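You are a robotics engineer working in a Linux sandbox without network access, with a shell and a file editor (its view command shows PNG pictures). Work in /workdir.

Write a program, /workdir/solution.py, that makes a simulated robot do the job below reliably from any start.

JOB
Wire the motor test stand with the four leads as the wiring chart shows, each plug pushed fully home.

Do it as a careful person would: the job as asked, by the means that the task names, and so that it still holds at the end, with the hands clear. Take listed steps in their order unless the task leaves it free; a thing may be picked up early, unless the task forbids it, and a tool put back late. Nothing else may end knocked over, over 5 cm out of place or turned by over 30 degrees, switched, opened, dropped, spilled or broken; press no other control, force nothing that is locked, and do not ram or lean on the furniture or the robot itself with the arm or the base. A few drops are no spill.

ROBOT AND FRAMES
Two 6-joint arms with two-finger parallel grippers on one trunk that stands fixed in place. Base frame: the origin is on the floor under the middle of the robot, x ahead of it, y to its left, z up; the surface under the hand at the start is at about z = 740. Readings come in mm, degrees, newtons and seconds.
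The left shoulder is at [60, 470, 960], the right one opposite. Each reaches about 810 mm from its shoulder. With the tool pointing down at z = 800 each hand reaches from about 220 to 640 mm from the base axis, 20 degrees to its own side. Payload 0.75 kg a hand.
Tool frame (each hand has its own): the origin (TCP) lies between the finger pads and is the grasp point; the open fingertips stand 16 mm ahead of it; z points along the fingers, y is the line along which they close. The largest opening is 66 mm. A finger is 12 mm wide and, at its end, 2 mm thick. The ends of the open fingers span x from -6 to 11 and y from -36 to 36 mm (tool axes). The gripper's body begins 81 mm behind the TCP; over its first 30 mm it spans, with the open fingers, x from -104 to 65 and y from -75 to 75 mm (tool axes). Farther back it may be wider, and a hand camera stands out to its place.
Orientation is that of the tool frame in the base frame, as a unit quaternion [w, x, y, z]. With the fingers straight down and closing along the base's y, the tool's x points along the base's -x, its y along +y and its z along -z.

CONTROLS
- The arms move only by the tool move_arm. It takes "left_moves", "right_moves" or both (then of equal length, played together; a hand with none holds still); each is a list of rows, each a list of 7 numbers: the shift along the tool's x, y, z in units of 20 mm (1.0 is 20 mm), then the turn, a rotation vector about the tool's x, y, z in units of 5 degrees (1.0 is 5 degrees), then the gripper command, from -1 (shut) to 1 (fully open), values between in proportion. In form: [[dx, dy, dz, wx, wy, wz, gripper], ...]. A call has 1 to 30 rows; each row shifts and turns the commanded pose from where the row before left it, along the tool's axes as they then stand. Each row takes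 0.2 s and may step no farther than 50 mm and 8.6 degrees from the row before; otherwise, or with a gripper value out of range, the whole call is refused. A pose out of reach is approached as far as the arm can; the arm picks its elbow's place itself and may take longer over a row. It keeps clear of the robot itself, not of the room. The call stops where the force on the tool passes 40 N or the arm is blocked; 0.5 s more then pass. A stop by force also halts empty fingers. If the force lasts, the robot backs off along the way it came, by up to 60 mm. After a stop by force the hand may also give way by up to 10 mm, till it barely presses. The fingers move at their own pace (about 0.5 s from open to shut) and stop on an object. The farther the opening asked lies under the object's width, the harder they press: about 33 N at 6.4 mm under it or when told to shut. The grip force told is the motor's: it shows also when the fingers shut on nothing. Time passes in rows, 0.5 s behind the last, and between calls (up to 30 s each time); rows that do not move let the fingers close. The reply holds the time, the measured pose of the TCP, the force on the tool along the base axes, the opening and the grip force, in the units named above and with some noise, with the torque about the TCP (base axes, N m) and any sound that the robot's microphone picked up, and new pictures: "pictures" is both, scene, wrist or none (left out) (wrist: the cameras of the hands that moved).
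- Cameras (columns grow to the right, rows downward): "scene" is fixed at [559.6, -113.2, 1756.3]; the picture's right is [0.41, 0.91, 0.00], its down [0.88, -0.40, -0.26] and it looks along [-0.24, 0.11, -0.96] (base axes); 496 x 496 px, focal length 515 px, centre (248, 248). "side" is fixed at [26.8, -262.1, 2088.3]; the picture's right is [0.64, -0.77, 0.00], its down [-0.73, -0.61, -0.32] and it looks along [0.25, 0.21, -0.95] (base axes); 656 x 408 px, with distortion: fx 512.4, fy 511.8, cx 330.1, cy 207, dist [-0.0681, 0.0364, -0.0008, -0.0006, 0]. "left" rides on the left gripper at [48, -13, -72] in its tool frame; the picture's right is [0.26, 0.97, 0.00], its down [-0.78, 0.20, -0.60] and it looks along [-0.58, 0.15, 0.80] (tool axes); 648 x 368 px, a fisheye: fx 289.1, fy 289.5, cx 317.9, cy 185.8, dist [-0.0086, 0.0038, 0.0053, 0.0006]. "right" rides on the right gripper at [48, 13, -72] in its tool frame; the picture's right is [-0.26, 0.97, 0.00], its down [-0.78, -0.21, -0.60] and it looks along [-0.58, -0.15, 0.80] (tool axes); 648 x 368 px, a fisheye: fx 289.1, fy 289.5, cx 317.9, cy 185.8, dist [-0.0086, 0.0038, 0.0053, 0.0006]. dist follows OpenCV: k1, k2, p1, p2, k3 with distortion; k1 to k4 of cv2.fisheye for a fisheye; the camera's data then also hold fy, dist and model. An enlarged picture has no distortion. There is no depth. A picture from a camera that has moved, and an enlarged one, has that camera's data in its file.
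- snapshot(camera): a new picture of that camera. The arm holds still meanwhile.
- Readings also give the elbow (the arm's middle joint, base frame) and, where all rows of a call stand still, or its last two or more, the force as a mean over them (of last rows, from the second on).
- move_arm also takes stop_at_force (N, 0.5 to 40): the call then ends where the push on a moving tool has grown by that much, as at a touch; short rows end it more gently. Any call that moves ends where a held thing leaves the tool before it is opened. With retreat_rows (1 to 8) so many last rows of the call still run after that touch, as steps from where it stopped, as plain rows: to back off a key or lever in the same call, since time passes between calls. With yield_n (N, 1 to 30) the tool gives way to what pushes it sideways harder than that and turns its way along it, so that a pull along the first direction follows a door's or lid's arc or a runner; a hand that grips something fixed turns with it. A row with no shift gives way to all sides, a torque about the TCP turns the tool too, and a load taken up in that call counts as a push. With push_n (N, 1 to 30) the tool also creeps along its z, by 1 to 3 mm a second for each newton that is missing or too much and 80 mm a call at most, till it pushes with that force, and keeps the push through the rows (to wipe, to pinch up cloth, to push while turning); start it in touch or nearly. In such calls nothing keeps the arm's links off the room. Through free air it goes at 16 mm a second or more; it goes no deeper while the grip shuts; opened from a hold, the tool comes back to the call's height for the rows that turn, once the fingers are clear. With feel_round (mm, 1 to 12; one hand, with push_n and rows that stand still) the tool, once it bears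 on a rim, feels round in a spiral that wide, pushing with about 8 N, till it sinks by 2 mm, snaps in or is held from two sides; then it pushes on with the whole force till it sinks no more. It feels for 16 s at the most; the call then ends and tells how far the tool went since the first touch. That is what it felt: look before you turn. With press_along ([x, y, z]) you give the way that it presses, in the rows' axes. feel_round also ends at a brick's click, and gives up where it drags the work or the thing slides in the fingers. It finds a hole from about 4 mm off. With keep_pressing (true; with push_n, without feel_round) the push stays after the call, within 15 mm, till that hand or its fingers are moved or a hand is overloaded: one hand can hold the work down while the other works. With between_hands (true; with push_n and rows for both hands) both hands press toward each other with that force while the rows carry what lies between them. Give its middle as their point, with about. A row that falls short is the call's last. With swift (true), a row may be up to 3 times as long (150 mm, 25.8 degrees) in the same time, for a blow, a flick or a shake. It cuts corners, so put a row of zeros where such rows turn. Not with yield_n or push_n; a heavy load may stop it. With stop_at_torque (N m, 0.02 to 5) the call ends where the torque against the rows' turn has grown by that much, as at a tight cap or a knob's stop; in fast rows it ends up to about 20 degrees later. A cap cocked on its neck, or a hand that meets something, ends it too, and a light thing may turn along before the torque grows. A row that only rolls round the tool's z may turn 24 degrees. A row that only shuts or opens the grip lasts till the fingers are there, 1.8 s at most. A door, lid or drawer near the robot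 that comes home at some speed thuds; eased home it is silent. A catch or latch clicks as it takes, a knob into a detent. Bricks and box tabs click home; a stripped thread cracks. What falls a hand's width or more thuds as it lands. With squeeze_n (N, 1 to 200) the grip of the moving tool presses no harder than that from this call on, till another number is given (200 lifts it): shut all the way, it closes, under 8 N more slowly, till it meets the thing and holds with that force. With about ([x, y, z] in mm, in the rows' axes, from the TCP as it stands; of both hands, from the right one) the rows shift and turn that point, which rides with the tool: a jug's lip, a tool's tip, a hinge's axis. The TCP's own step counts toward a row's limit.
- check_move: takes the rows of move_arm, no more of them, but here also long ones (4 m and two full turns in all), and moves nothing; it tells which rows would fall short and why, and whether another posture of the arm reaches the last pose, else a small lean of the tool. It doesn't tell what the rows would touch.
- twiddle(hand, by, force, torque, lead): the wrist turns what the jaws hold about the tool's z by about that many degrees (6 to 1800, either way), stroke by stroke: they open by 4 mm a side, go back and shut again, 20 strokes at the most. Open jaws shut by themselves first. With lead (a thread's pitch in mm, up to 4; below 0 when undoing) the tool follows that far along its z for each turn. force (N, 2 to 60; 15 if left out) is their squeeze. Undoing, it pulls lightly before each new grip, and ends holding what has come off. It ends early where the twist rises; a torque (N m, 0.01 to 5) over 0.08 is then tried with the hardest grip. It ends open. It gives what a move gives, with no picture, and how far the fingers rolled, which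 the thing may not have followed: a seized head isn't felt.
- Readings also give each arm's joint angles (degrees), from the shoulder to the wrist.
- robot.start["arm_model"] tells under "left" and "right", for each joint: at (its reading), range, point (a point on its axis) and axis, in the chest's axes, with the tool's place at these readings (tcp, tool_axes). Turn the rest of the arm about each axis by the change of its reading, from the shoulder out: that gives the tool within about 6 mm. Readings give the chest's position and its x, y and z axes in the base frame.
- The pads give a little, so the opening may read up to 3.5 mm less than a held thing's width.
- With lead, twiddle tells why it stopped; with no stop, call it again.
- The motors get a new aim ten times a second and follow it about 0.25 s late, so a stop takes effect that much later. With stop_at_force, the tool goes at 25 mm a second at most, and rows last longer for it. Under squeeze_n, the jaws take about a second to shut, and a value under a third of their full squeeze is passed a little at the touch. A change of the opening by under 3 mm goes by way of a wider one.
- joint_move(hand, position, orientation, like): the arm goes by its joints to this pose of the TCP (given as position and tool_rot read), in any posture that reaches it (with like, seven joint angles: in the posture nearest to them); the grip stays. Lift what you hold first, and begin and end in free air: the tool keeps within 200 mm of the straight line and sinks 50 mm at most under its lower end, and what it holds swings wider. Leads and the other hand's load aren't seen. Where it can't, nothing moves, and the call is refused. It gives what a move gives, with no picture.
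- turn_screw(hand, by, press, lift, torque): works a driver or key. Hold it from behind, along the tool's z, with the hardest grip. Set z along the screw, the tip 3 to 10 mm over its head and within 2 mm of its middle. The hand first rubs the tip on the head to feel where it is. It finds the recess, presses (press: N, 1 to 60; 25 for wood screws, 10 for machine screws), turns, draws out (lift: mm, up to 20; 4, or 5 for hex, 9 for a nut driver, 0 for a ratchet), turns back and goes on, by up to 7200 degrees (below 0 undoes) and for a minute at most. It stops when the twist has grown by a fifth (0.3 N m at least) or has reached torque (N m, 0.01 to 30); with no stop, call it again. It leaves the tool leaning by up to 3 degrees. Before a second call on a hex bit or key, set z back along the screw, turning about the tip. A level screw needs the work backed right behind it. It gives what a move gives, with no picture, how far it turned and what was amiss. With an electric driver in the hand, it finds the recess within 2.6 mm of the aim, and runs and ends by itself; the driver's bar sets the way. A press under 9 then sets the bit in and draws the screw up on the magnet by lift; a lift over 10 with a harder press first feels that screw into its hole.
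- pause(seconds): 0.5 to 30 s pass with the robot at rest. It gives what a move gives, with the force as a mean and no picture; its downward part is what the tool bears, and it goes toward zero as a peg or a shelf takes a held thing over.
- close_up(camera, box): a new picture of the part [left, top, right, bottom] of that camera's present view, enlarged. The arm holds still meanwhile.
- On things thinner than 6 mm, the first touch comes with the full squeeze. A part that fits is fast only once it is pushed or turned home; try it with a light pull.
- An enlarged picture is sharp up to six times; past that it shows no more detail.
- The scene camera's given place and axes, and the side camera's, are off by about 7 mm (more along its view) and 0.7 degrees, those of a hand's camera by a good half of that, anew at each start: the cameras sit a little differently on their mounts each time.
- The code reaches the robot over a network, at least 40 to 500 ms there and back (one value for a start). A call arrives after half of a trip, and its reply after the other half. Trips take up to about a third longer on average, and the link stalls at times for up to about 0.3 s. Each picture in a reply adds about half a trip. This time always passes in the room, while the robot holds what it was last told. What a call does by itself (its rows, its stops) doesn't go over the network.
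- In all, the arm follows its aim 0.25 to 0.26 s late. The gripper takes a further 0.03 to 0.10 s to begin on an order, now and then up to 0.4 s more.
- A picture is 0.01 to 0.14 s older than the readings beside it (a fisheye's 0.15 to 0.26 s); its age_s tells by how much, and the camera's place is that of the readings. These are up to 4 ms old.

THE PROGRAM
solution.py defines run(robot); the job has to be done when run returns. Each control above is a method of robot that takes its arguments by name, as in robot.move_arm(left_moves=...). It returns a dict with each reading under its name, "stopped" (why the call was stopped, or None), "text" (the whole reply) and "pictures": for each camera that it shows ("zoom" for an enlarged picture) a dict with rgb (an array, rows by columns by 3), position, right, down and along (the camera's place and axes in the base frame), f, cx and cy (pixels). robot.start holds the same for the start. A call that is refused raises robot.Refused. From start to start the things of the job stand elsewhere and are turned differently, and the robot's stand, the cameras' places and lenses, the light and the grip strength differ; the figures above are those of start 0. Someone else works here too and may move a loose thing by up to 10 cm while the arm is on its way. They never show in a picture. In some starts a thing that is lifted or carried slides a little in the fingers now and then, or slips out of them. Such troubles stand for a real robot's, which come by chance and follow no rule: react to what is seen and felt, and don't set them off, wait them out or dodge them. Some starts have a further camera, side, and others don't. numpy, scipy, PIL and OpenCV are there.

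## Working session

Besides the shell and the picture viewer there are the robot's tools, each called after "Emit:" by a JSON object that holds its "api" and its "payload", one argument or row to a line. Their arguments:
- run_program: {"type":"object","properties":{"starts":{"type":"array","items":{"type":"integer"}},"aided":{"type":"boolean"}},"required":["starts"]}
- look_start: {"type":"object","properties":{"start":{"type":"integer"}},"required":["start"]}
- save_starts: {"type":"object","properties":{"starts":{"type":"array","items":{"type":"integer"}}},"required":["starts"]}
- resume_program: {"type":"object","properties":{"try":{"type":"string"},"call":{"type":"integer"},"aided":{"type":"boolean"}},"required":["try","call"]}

Start 0 reads:
clock: 0.0
left_position: [334.2, 114.9, 981.0]
left_tool_rot: [-0.007, 0.001, 1.0, 0.009]
left_contact_force: [0.0, -0.1, -0.9]
left_torque: [-0.02, -0.04, 0.0]
left_gripper_width: 66.0
left_grip_force: 0.1
left_joint angles: [52.3, 19.5, 0.0, 78.6, 0.0, 83.2, 52.1]
left_elbow: [156.1, 346.1, 1223.0]
right_position: [326.9, -133.9, 1037.8]
right_tool_rot: [-0.007, -0.002, 1.0, -0.009]
right_contact_force: [0.3, -0.3, -0.6]
right_torque: [-0.01, 0.08, -0.03]
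right_gripper_width: 66.0
right_grip_force: 0.1
right_joint angles: [51.6, 14.7, 0.0, 74.9, 0.0, 91.7, 51.3]
right_elbow: [142.8, -364.9, 1235.0]
chest position: [0.0, 0.0, 959.9]
chest axes: [[1.0, 0.0, 0.0], [0.0, 1.0, 0.0], [0.0, 0.0, 1.0]]
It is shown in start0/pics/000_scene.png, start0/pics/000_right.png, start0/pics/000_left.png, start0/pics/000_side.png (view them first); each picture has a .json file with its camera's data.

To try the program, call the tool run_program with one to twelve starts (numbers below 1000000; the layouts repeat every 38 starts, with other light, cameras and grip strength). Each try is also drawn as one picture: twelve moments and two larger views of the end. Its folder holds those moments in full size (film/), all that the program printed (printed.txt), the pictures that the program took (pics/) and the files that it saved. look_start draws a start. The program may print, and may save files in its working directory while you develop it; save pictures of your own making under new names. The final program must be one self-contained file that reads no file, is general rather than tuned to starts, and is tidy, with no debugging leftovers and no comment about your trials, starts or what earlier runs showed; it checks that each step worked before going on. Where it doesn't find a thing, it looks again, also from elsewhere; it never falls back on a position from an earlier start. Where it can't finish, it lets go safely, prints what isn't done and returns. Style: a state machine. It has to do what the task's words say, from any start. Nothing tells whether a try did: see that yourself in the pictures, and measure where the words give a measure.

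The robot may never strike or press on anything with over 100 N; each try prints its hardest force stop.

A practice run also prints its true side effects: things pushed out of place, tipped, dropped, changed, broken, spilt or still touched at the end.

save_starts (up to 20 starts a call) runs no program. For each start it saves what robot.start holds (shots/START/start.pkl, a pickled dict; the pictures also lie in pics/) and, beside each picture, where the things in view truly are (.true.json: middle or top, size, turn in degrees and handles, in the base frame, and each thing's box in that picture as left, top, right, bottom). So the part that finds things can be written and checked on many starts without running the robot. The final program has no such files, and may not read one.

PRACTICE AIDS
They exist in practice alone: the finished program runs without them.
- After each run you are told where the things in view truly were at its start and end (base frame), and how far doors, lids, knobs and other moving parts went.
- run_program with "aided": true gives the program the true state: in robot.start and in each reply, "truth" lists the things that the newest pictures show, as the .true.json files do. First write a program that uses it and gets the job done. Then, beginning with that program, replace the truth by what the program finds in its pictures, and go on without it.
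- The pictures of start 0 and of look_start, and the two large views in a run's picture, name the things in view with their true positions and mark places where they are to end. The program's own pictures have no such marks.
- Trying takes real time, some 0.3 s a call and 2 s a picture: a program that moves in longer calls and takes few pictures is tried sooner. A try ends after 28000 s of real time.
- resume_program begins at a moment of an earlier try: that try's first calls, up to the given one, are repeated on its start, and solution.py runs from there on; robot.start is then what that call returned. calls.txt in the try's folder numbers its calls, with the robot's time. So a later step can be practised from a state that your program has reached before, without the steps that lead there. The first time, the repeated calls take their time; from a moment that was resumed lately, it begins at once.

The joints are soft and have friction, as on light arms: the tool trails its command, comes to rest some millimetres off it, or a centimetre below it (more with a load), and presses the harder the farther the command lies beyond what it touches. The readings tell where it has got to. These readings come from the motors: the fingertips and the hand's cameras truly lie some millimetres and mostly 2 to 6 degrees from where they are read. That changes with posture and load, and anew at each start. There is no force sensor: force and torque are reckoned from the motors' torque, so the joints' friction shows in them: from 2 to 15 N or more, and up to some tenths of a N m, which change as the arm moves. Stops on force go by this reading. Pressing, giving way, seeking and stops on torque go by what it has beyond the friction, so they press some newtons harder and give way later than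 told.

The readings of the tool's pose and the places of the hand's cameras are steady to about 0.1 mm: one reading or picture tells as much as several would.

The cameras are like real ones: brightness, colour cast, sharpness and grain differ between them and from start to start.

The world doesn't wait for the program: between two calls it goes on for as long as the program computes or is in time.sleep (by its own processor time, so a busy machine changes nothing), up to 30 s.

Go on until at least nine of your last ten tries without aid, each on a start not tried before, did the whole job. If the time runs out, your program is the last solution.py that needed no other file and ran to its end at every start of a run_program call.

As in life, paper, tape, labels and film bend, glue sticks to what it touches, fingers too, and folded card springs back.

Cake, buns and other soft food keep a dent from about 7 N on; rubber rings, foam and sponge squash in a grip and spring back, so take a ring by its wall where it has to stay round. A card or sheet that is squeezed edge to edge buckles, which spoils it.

```bash
cd /workdir; ls -laR . | head -60; nproc; free -g; python3 -c "import sys, numpy, scipy, cv2, PIL; print(sys.version, numpy.__version__, scipy.__version__, cv2.__version__, PIL.__version__)"; pip list 2>/dev/null
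```

```text
.:
total 16
drwxr-xr-x  4 agent agent 4096 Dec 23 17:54 .
drwxr-xr-x 22 root  root  4096 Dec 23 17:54 ..
drwxr-xr-x  2 agent agent 4096 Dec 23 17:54 pics
drwxr-xr-x  3 agent agent 4096 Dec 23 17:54 start0

./pics:
total 8
drwxr-xr-x 2 agent agent 4096 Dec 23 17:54 .
drwxr-xr-x 4 agent agent 4096 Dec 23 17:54 ..

./start0:
total 12
drwxr-xr-x 3 agent agent 4096 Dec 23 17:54 .
drwxr-xr-x 4 agent agent 4096 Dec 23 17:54 ..
drwxr-xr-x 2 agent agent 4096 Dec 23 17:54 pics

./start0/pics:
total 1548
drwxr-xr-x 2 agent agent   4096 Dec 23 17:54 .
drwxr-xr-x 3 agent agent   4096 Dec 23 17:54 ..
-rw-r--r-- 1 agent agent    272 Jan  1  1970 000_left.json
-rw-r--r-- 1 agent agent 357290 Jan  1  1970 000_left.png
-rw-r--r-- 1 agent agent    275 Jan  1  1970 000_right.json
-rw-r--r-- 1 agent agent 392823 Jan  1  1970 000_right.png
-rw-r--r-- 1 agent agent    195 Jan  1  1970 000_scene.json
-rw-r--r-- 1 agent agent 406678 Jan  1  1970 000_scene.png
-rw-r--r-- 1 agent agent    275 Jan  1  1970 000_side.json
-rw-r--r-- 1 agent agent 395707 Jan  1  1970 000_side.png
2
               total        used        free      shared  buff/cache   available
Mem:               3           0           3           0           0           3
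Swap:              0           0           0
3.13.15 (main, Aug  5 2026, 12:25:43) [GCC 15.3.0] 2.3.5 1.16.1 4.12.0 12.3.0
```

View /workdir/start0/pics/000_scene.png

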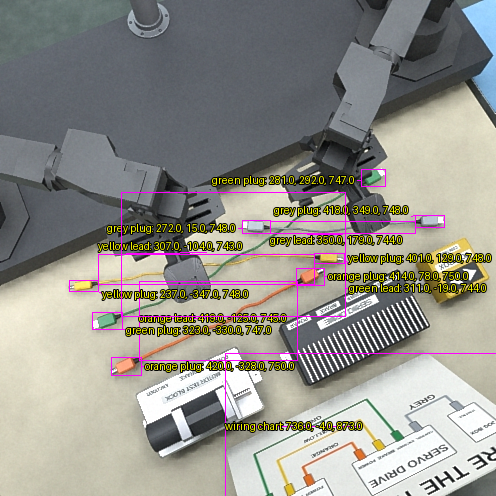

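View /workdir/start0/pics/000_right.png

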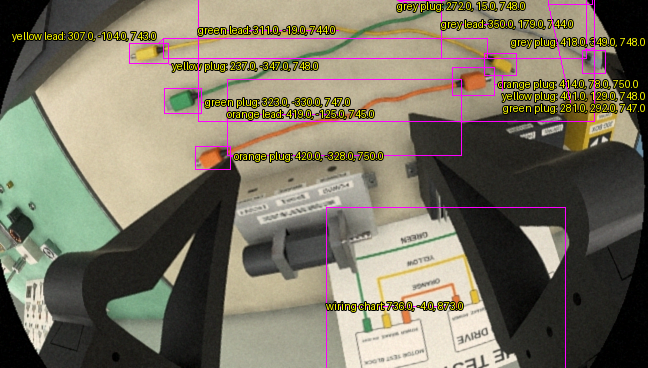

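View /workdir/start0/pics/000_left.png

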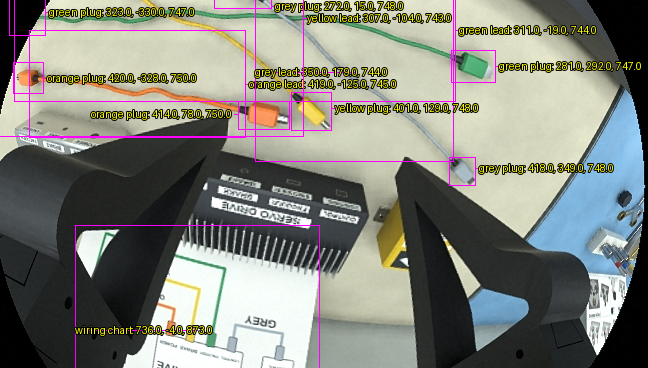

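View /workdir/start0/pics/000_side.png

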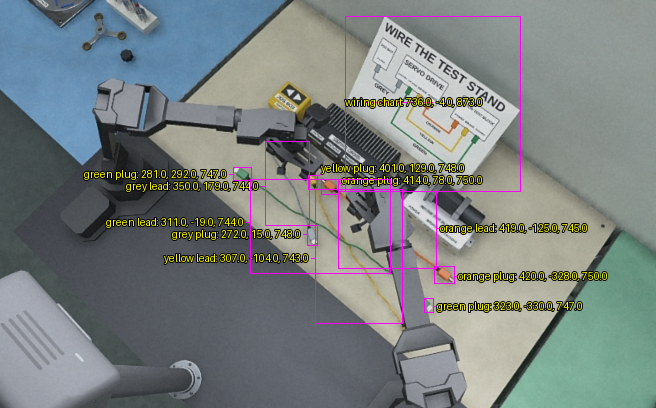

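Emit:
{"api": "save_starts", "payload": {
  "starts": [0,1,2,3,4,5,6,7,8,9,10,11,12,13,14,15,16,17,18,19]
}}

```text
shots/0: start.pkl, pics/000_scene.true.json, pics/000_right.true.json, pics/000_left.true.json, pics/000_side.true.json
shots/1: start.pkl, pics/000_scene.true.json, pics/000_right.true.json, pics/000_left.true.json, pics/000_side.true.json
shots/2: start.pkl, pics/000_scene.true.json, pics/000_right.true.json, pics/000_left.true.json, pics/000_side.true.json
shots/3: start.pkl, pics/000_scene.true.json, pics/000_right.true.json, pics/000_left.true.json, pics/000_side.true.json
shots/4: start.pkl, pics/000_scene.true.json, pics/000_right.true.json, pics/000_left.true.json, pics/000_side.true.json
shots/5: start.pkl, pics/000_scene.true.json, pics/000_right.true.json, pics/000_left.true.json, pics/000_side.true.json
shots/6: start.pkl, pics/000_scene.true.json, pics/000_right.true.json, pics/000_left.true.json, pics/000_side.true.json
shots/7: start.pkl, pics/000_scene.true.json, pics/000_right.true.json, pics/000_left.true.json, pics/000_side.true.json
shots/8: start.pkl, pics/000_scene.true.json, pics/000_right.true.json, pics/000_left.true.json, pics/000_side.true.json
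shots/9: start.pkl, pics/000_scene.true.json, pics/000_right.true.json, pics/000_left.true.json, pics/000_side.true.json
shots/10: start.pkl, pics/000_scene.true.json, pics/000_right.true.json, pics/000_left.true.json, pics/000_side.true.json
shots/11: start.pkl, pics/000_scene.true.json, pics/000_right.true.json, pics/000_left.true.json, pics/000_side.true.json
shots/12: start.pkl, pics/000_scene.true.json, pics/000_right.true.json, pics/000_left.true.json, pics/000_side.true.json
shots/13: start.pkl, pics/000_scene.true.json, pics/000_right.true.json, pics/000_left.true.json, pics/000_side.true.json
shots/14: start.pkl, pics/000_scene.true.json, pics/000_right.true.json, pics/000_left.true.json, pics/000_side.true.json
shots/15: start.pkl, pics/000_scene.true.json, pics/000_right.true.json, pics/000_left.true.json, pics/000_side.true.json
shots/16: start.pkl, pics/000_scene.true.json, pics/000_right.true.json, pics/000_left.true.json, pics/000_side.true.json
shots/17: start.pkl, pics/000_scene.true.json, pics/000_right.true.json, pics/000_left.true.json, pics/000_side.true.json
shots/18: start.pkl, pics/000_scene.true.json, pics/000_right.true.json, pics/000_left.true.json, pics/000_side.true.json
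shots/19: start.pkl, pics/000_scene.true.json, pics/000_right.true.json, pics/000_left.true.json, pics/000_side.true.json
```

```bash
cd /workdir; cat start0/pics/*.json
```

```text
{"position": [286.8, 100.7, 1053.9], "right": [-0.2529, 0.9673, 0.0215], "down": [0.7849, 0.1921, 0.5891], "along": [0.5657, 0.1658, -0.8078], "f": 289.1, "cx": 317.9, "cy": 185.8, "fy": 289.5, "dist": [-0.0086, 0.0038, 0.0053, 0.0006], "model": "fisheye", "age_s": 0.203}{"position": [279.7, -120.4, 1109.9], "right": [0.2533, 0.9672, -0.0194], "down": [0.7844, -0.1936, 0.5892], "along": [0.5661, -0.1645, -0.8078], "f": 289.1, "cx": 317.9, "cy": 185.8, "fy": 289.5, "dist": [-0.0086, 0.0038, 0.0053, 0.0006], "model": "fisheye", "age_s": 0.242}{"position": [559.6, -113.2, 1756.3], "right": [0.4111, 0.9116, 0.0], "down": [0.8795, -0.3966, -0.263], "along": [-0.2397, 0.1081, -0.9648], "f": 514.6, "cx": 248.0, "cy": 248.0, "age_s": 0.042}{"position": [26.8, -262.1, 2088.3], "right": [0.6423, -0.7664, 0.0], "down": [-0.7252, -0.6078, -0.3236], "along": [0.248, 0.2079, -0.9462], "f": 512.4, "cx": 330.1, "cy": 207.0, "fy": 511.8, "dist": [-0.0681, 0.0364, -0.0008, -0.0006, 0], "model": "radial", "age_s": 0.038}
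```

```bash
cd /workdir; ls shots/0 shots/0/pics; cat shots/0/pics/000_scene.true.json; echo; python3 -c "
import pickle
d=pickle.load(open('shots/0/start.pkl','rb'))
for k,v in d.items():
    if k=='pictures':
        for c,p in v.items(): print(c,{a:(b if a!='rgb' else b.shape) for a,b in p.items()})
    else: print(k,repr(v))
"
```

```text
shots/0:
pics
start.pkl

shots/0/pics:
000_left.json
000_left.png
000_left.true.json
000_right.json
000_right.png
000_right.true.json
000_scene.json
000_scene.png
000_scene.true.json
000_side.json
000_side.png
000_side.true.json
{"time_s": 0.0, "things": [{"name": "orange lead", "centre": [419.0, -125.0, 745.0], "corners": [[415.0, 45.0, 750.0], [420.0, -295.0, 750.0], [420.0, -295.0, 750.0], [415.0, 45.0, 750.0]], "top_z": 751.0, "box": [139, 281, 297, 360]}, {"name": "orange plug", "centre": [414.0, 78.0, 750.0], "size": [21.0, 21.0, 46.0], "yaw": 1.0, "tilt": 90, "foot_top_z": [740.0, 761.0], "box": [296, 268, 324, 285]}, {"name": "orange plug", "centre": [420.0, -328.0, 750.0], "size": [21.0, 21.0, 46.0], "yaw": -179.0, "tilt": 90, "foot_top_z": [740.0, 761.0], "box": [111, 357, 141, 375]}, {"name": "grey lead", "centre": [350.0, 179.0, 744.0], "corners": [[288.0, 43.0, 748.0], [288.0, 43.0, 748.0], [405.0, 319.0, 748.0], [405.0, 319.0, 748.0]], "top_z": 749.0, "box": [270, 221, 415, 233]}, {"name": "grey plug", "centre": [418.0, 349.0, 748.0], "size": [21.0, 17.0, 45.0], "yaw": -23.0, "tilt": 90, "foot_top_z": [740.0, 757.0], "box": [415, 215, 444, 227]}, {"name": "grey plug", "centre": [272.0, 15.0, 748.0], "size": [21.0, 17.0, 45.0], "yaw": 150.0, "tilt": 90, "foot_top_z": [740.0, 757.0], "box": [242, 220, 270, 233]}, {"name": "yellow lead", "centre": [307.0, -104.0, 743.0], "corners": [[246.0, -315.0, 748.0], [246.0, -315.0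, 748.0], [384.0, 101.0, 748.0], [384.0, 101.0, 748.0]], "top_z": 749.0, "box": [98, 254, 314, 284]}, {"name": "yellow plug", "centre": [401.0, 129.0, 748.0], "size": [16.0, 16.0, 46.0], "yaw": -31.0, "tilt": 90, "foot_top_z": [740.0, 756.0], "box": [314, 253, 344, 263]}, {"name": "yellow plug", "centre": [237.0, -347.0, 748.0], "size": [16.0, 16.0, 46.0], "yaw": 164.0, "tilt": 90, "foot_top_z": [740.0, 756.0], "box": [69, 280, 98, 291]}, {"name": "green lead", "centre": [311.0, -19.0, 744.0], "corners": [[283.0, 259.0, 747.0], [326.0, -297.0, 747.0], [326.0, -297.0, 747.0], [283.0, 259.0, 747.0]], "top_z": 747.0, "box": [121, 192, 345, 316]}, {"name": "green plug", "centre": [281.0, 292.0, 747.0], "size": [23.0, 14.0, 45.0], "yaw": 4.0, "tilt": 90, "foot_top_z": [740.0, 754.0], "box": [361, 169, 385, 186]}, {"name": "green plug", "centre": [323.0, -330.0, 747.0], "size": [23.0, 14.0, 45.0], "yaw": 175.0, "tilt": 90, "foot_top_z": [740.0, 754.0], "box": [92, 312, 122, 329]}, {"name": "wiring chart", "centre": [736.0, -4.0, 873.0], "size": [420.0, 193.0, 265.0], "yaw": -90.0, "tilt": 0, "foot_top_z": [740.0, 1005.0], "box": [225, 353, 496, 496]}]}
stopped None
text 'clock: 0.0\nleft_position: [334.2, 114.9, 981.0]\nleft_tool_rot: [-0.007, 0.001, 1.0, 0.009]\nleft_contact_force: [0.0, -0.1, -0.9]\nleft_torque: [-0.02, -0.04, 0.0]\nleft_gripper_width: 66.0\nleft_grip_force: 0.1\nleft_joint angles: [52.3, 19.5, 0.0, 78.6, 0.0, 83.2, 52.1]\nleft_elbow: [156.1, 346.1, 1223.0]\nright_position: [326.9, -133.9, 1037.8]\nright_tool_rot: [-0.007, -0.002, 1.0, -0.009]\nright_contact_force: [0.3, -0.3, -0.6]\nright_torque: [-0.01, 0.08, -0.03]\nright_gripper_width: 66.0\nright_grip_force: 0.1\nright_joint angles: [51.6, 14.7, 0.0, 74.9, 0.0, 91.7, 51.3]\nright_elbow: [142.8, -364.9,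 1235.0]\nchest position: [0.0, 0.0, 959.9]\nchest axes: [[1.0, 0.0, 0.0], [0.0, 1.0, 0.0], [0.0, 0.0, 1.0]]'
clock 0.0
left_position [334.2, 114.9, 981.0]
left_tool_rot [-0.007, 0.001, 1.0, 0.009]
left_contact_force [0.0, -0.1, -0.9]
left_torque [-0.02, -0.04, 0.0]
left_gripper_width 66.0
left_grip_force 0.1
left_joint angles [52.3, 19.5, 0.0, 78.6, 0.0, 83.2, 52.1]
left_elbow [156.1, 346.1, 1223.0]
right_position [326.9, -133.9, 1037.8]
right_tool_rot [-0.007, -0.002, 1.0, -0.009]
right_contact_force [0.3, -0.3, -0.6]
right_torque [-0.01, 0.08, -0.03]
right_gripper_width 66.0
right_grip_force 0.1
right_joint angles [51.6, 14.7, 0.0, 74.9, 0.0, 91.7, 51.3]
right_elbow [142.8, -364.9, 1235.0]
chest position [0.0, 0.0, 959.9]
chest axes [[1.0, 0.0, 0.0], [0.0, 1.0, 0.0], [0.0, 0.0, 1.0]]
scene {'position': array([ 559.6, -113.2, 1756.3]), 'right': array([0.4111, 0.9116, 0.    ]), 'down': array([ 0.8795, -0.3966, -0.263 ]), 'along': array([-0.2397,  0.1081, -0.9648]), 'f': 514.6, 'cx': 248.0, 'cy': 248.0, 'age_s': 0.042, 'rgb': (496, 496, 3)}
right {'position': array([ 279.7, -120.4, 1109.9]), 'right': array([ 0.2533,  0.9672, -0.0194]), 'down': array([ 0.7844, -0.1936,  0.5892]), 'along': array([ 0.5661, -0.1645, -0.8078]), 'f': 289.1, 'cx': 317.9, 'cy': 185.8, 'fy': 289.5, 'dist': array([-0.0086,  0.0038,  0.0053,  0.0006]), 'model': 'fisheye', 'age_s': 0.242, 'rgb': (368, 648, 3)}
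left {'position': array([ 286.8,  100.7, 1053.9]), 'right': array([-0.2529,  0.9673,  0.0215]), 'down': array([0.7849, 0.1921, 0.5891]), 'along': array([ 0.5657,  0.1658, -0.8078]), 'f': 289.1, 'cx': 317.9, 'cy': 185.8, 'fy': 289.5, 'dist': array([-0.0086,  0.0038,  0.0053,  0.0006]), 'model': 'fisheye', 'age_s': 0.203, 'rgb': (368, 648, 3)}
side {'position': array([  26.8, -262.1, 2088.3]), 'right': array([ 0.6423, -0.7664,  0.    ]), 'down': array([-0.7252, -0.6078, -0.3236]), 'along': array([ 0.248 ,  0.2079, -0.9462]), 'f': 512.4, 'cx': 330.1, 'cy': 207.0, 'fy': 511.8, 'dist': array([-0.0681,  0.0364, -0.0008, -0.0006,  0.    ]), 'model': 'radial', 'age_s': 0.038, 'rgb': (408, 656, 3)}
arm_model {'left': {'at': [52.31, 19.52, 0.01, 78.59, 0.05, 83.22, 52.13], 'range': [[-175.0, 175.0], [-104.0, 70.0], [0.0, 0.0], [2.0, 178.0], [-175.0, 175.0], [-105.0, 126.0], [-175.0, 175.0]], 'point': [[60.0, 470.0, -48.0], [60.0, 470.0, 0.0], [60.0, 470.0, 0.0], [155.6, 346.2, 262.9], [276.6, 189.6, 234.6], [337.2, 111.2, 220.5], [335.6, 113.1, 115.8]], 'axis': [[0.0, 0.0, -1.0], [0.7914, 0.6113, 0.0], [0.0, 0.0, 0.0], [0.7914, 0.6113, 0.0], [-0.6052, 0.7835, 0.1411], [0.7913, 0.6114, -0.0009], [0.0148, -0.0178, 0.9997]], 'slides': [False, False, False, False, False, False, False], 'tcp': [334.3, 114.8, 20.8], 'tool_axes': [[-0.9999, 0.0022, 0.0141], [0.0024, 0.9998, 0.0178], [-0.014, 0.0178, -0.9997]]}, 'right': {'at': [51.55, 14.66, 0.0, 74.92, 0.02, 91.71, 51.32], 'range': [[-175.0, 175.0], [-104.0, 70.0], [0.0, 0.0], [2.0, 178.0], [-175.0, 175.0], [-105.0, 126.0], [-175.0, 175.0]], 'point': [[60.0, -470.0, -48.1], [60.0, -470.0, 0.0], [60.0, -470.0, 0.0], [143.0, -365.4, 275.2], [267.4, -208.8, 276.6], [329.6, -130.5, 277.3], [328.1, -132.3, 172.6]], 'axis': [[0.0, 0.0, 1.0],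 [-0.7832, 0.6218, 0.0], [0.0, 0.0, 0.0], [-0.7832, 0.6218, 0.0], [0.6218, 0.7832, 0.0073], [-0.7832, 0.6218, 0.0004], [-0.0143, -0.0173, -0.9997]], 'slides': [False, False, False, False, False, False, False], 'tcp': [326.8, -133.9, 77.6], 'tool_axes': [[-0.9999, -0.0031, 0.0136], [-0.0034, 0.9998, -0.0173], [-0.0135, -0.0173, -0.9998]]}}
```

Emit:
{"api": "save_starts", "payload": {
  "starts": [20,21,22,23,24,25,26,27,28,29,30,31,32,33,34,35,36,37]
}}

```text
shots/20: start.pkl, pics/000_scene.true.json, pics/000_right.true.json, pics/000_left.true.json, pics/000_side.true.json
shots/21: start.pkl, pics/000_scene.true.json, pics/000_right.true.json, pics/000_left.true.json, pics/000_side.true.json
shots/22: start.pkl, pics/000_scene.true.json, pics/000_right.true.json, pics/000_left.true.json, pics/000_side.true.json
shots/23: start.pkl, pics/000_scene.true.json, pics/000_right.true.json, pics/000_left.true.json, pics/000_side.true.json
shots/24: start.pkl, pics/000_scene.true.json, pics/000_right.true.json, pics/000_left.true.json, pics/000_side.true.json
shots/25: start.pkl, pics/000_scene.true.json, pics/000_right.true.json, pics/000_left.true.json, pics/000_side.true.json
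shots/26: start.pkl, pics/000_scene.true.json, pics/000_right.true.json, pics/000_left.true.json, pics/000_side.true.json
shots/27: start.pkl, pics/000_scene.true.json, pics/000_right.true.json, pics/000_left.true.json, pics/000_side.true.json
shots/28: start.pkl, pics/000_scene.true.json, pics/000_right.true.json, pics/000_left.true.json, pics/000_side.true.json
shots/29: start.pkl, pics/000_scene.true.json, pics/000_right.true.json, pics/000_left.true.json, pics/000_side.true.json
shots/30: start.pkl, pics/000_scene.true.json, pics/000_right.true.json, pics/000_left.true.json, pics/000_side.true.json
shots/31: start.pkl, pics/000_scene.true.json, pics/000_right.true.json, pics/000_left.true.json, pics/000_side.true.json
shots/32: start.pkl, pics/000_scene.true.json, pics/000_right.true.json, pics/000_left.true.json, pics/000_side.true.json
shots/33: start.pkl, pics/000_scene.true.json, pics/000_right.true.json, pics/000_left.true.json, pics/000_side.true.json
shots/34: start.pkl, pics/000_scene.true.json, pics/000_right.true.json, pics/000_left.true.json, pics/000_side.true.json
shots/35: start.pkl, pics/000_scene.true.json, pics/000_right.true.json, pics/000_left.true.json, pics/000_side.true.json
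shots/36: start.pkl, pics/000_scene.true.json, pics/000_right.true.json, pics/000_left.true.json, pics/000_side.true.json
shots/37: start.pkl, pics/000_scene.true.json, pics/000_right.true.json, pics/000_left.true.json, pics/000_side.true.json
```

```bash
cd /workdir; mkdir -p v; cat > mont.py <<'E'
import cv2, numpy as np, sys
def mont(ims, cols, out, labels=None):
    h=max(i.shape[0] for i in ims); w=max(i.shape[1] for i in ims)
    rows=(len(ims)+cols-1)//cols
    M=np.zeros((rows*h,cols*w,3),np.uint8)
    for k,i in enumerate(ims):
        i=i.copy()
        if i.ndim==2: i=cv2.cvtColor(i,cv2.COLOR_GRAY2BGR)
        if labels: cv2.putText(i,str(labels[k]),(4,16),0,0.55,(0,0,255),2)
        M[k//cols*h:k//cols*h+i.shape[0],k%cols*w:k%cols*w+i.shape[1]]=i
    cv2.imwrite(out,M)
E
python3 -c "
from mont import *
for b in range(4):
    ks=[k for k in range(b*12,min(38,b*12+12))]
    mont([cv2.imread(f'shots/{k}/pics/000_scene.png') for k in ks],4,f'v/sc{b}.png',ks)
"
```

```text
(no output)
```

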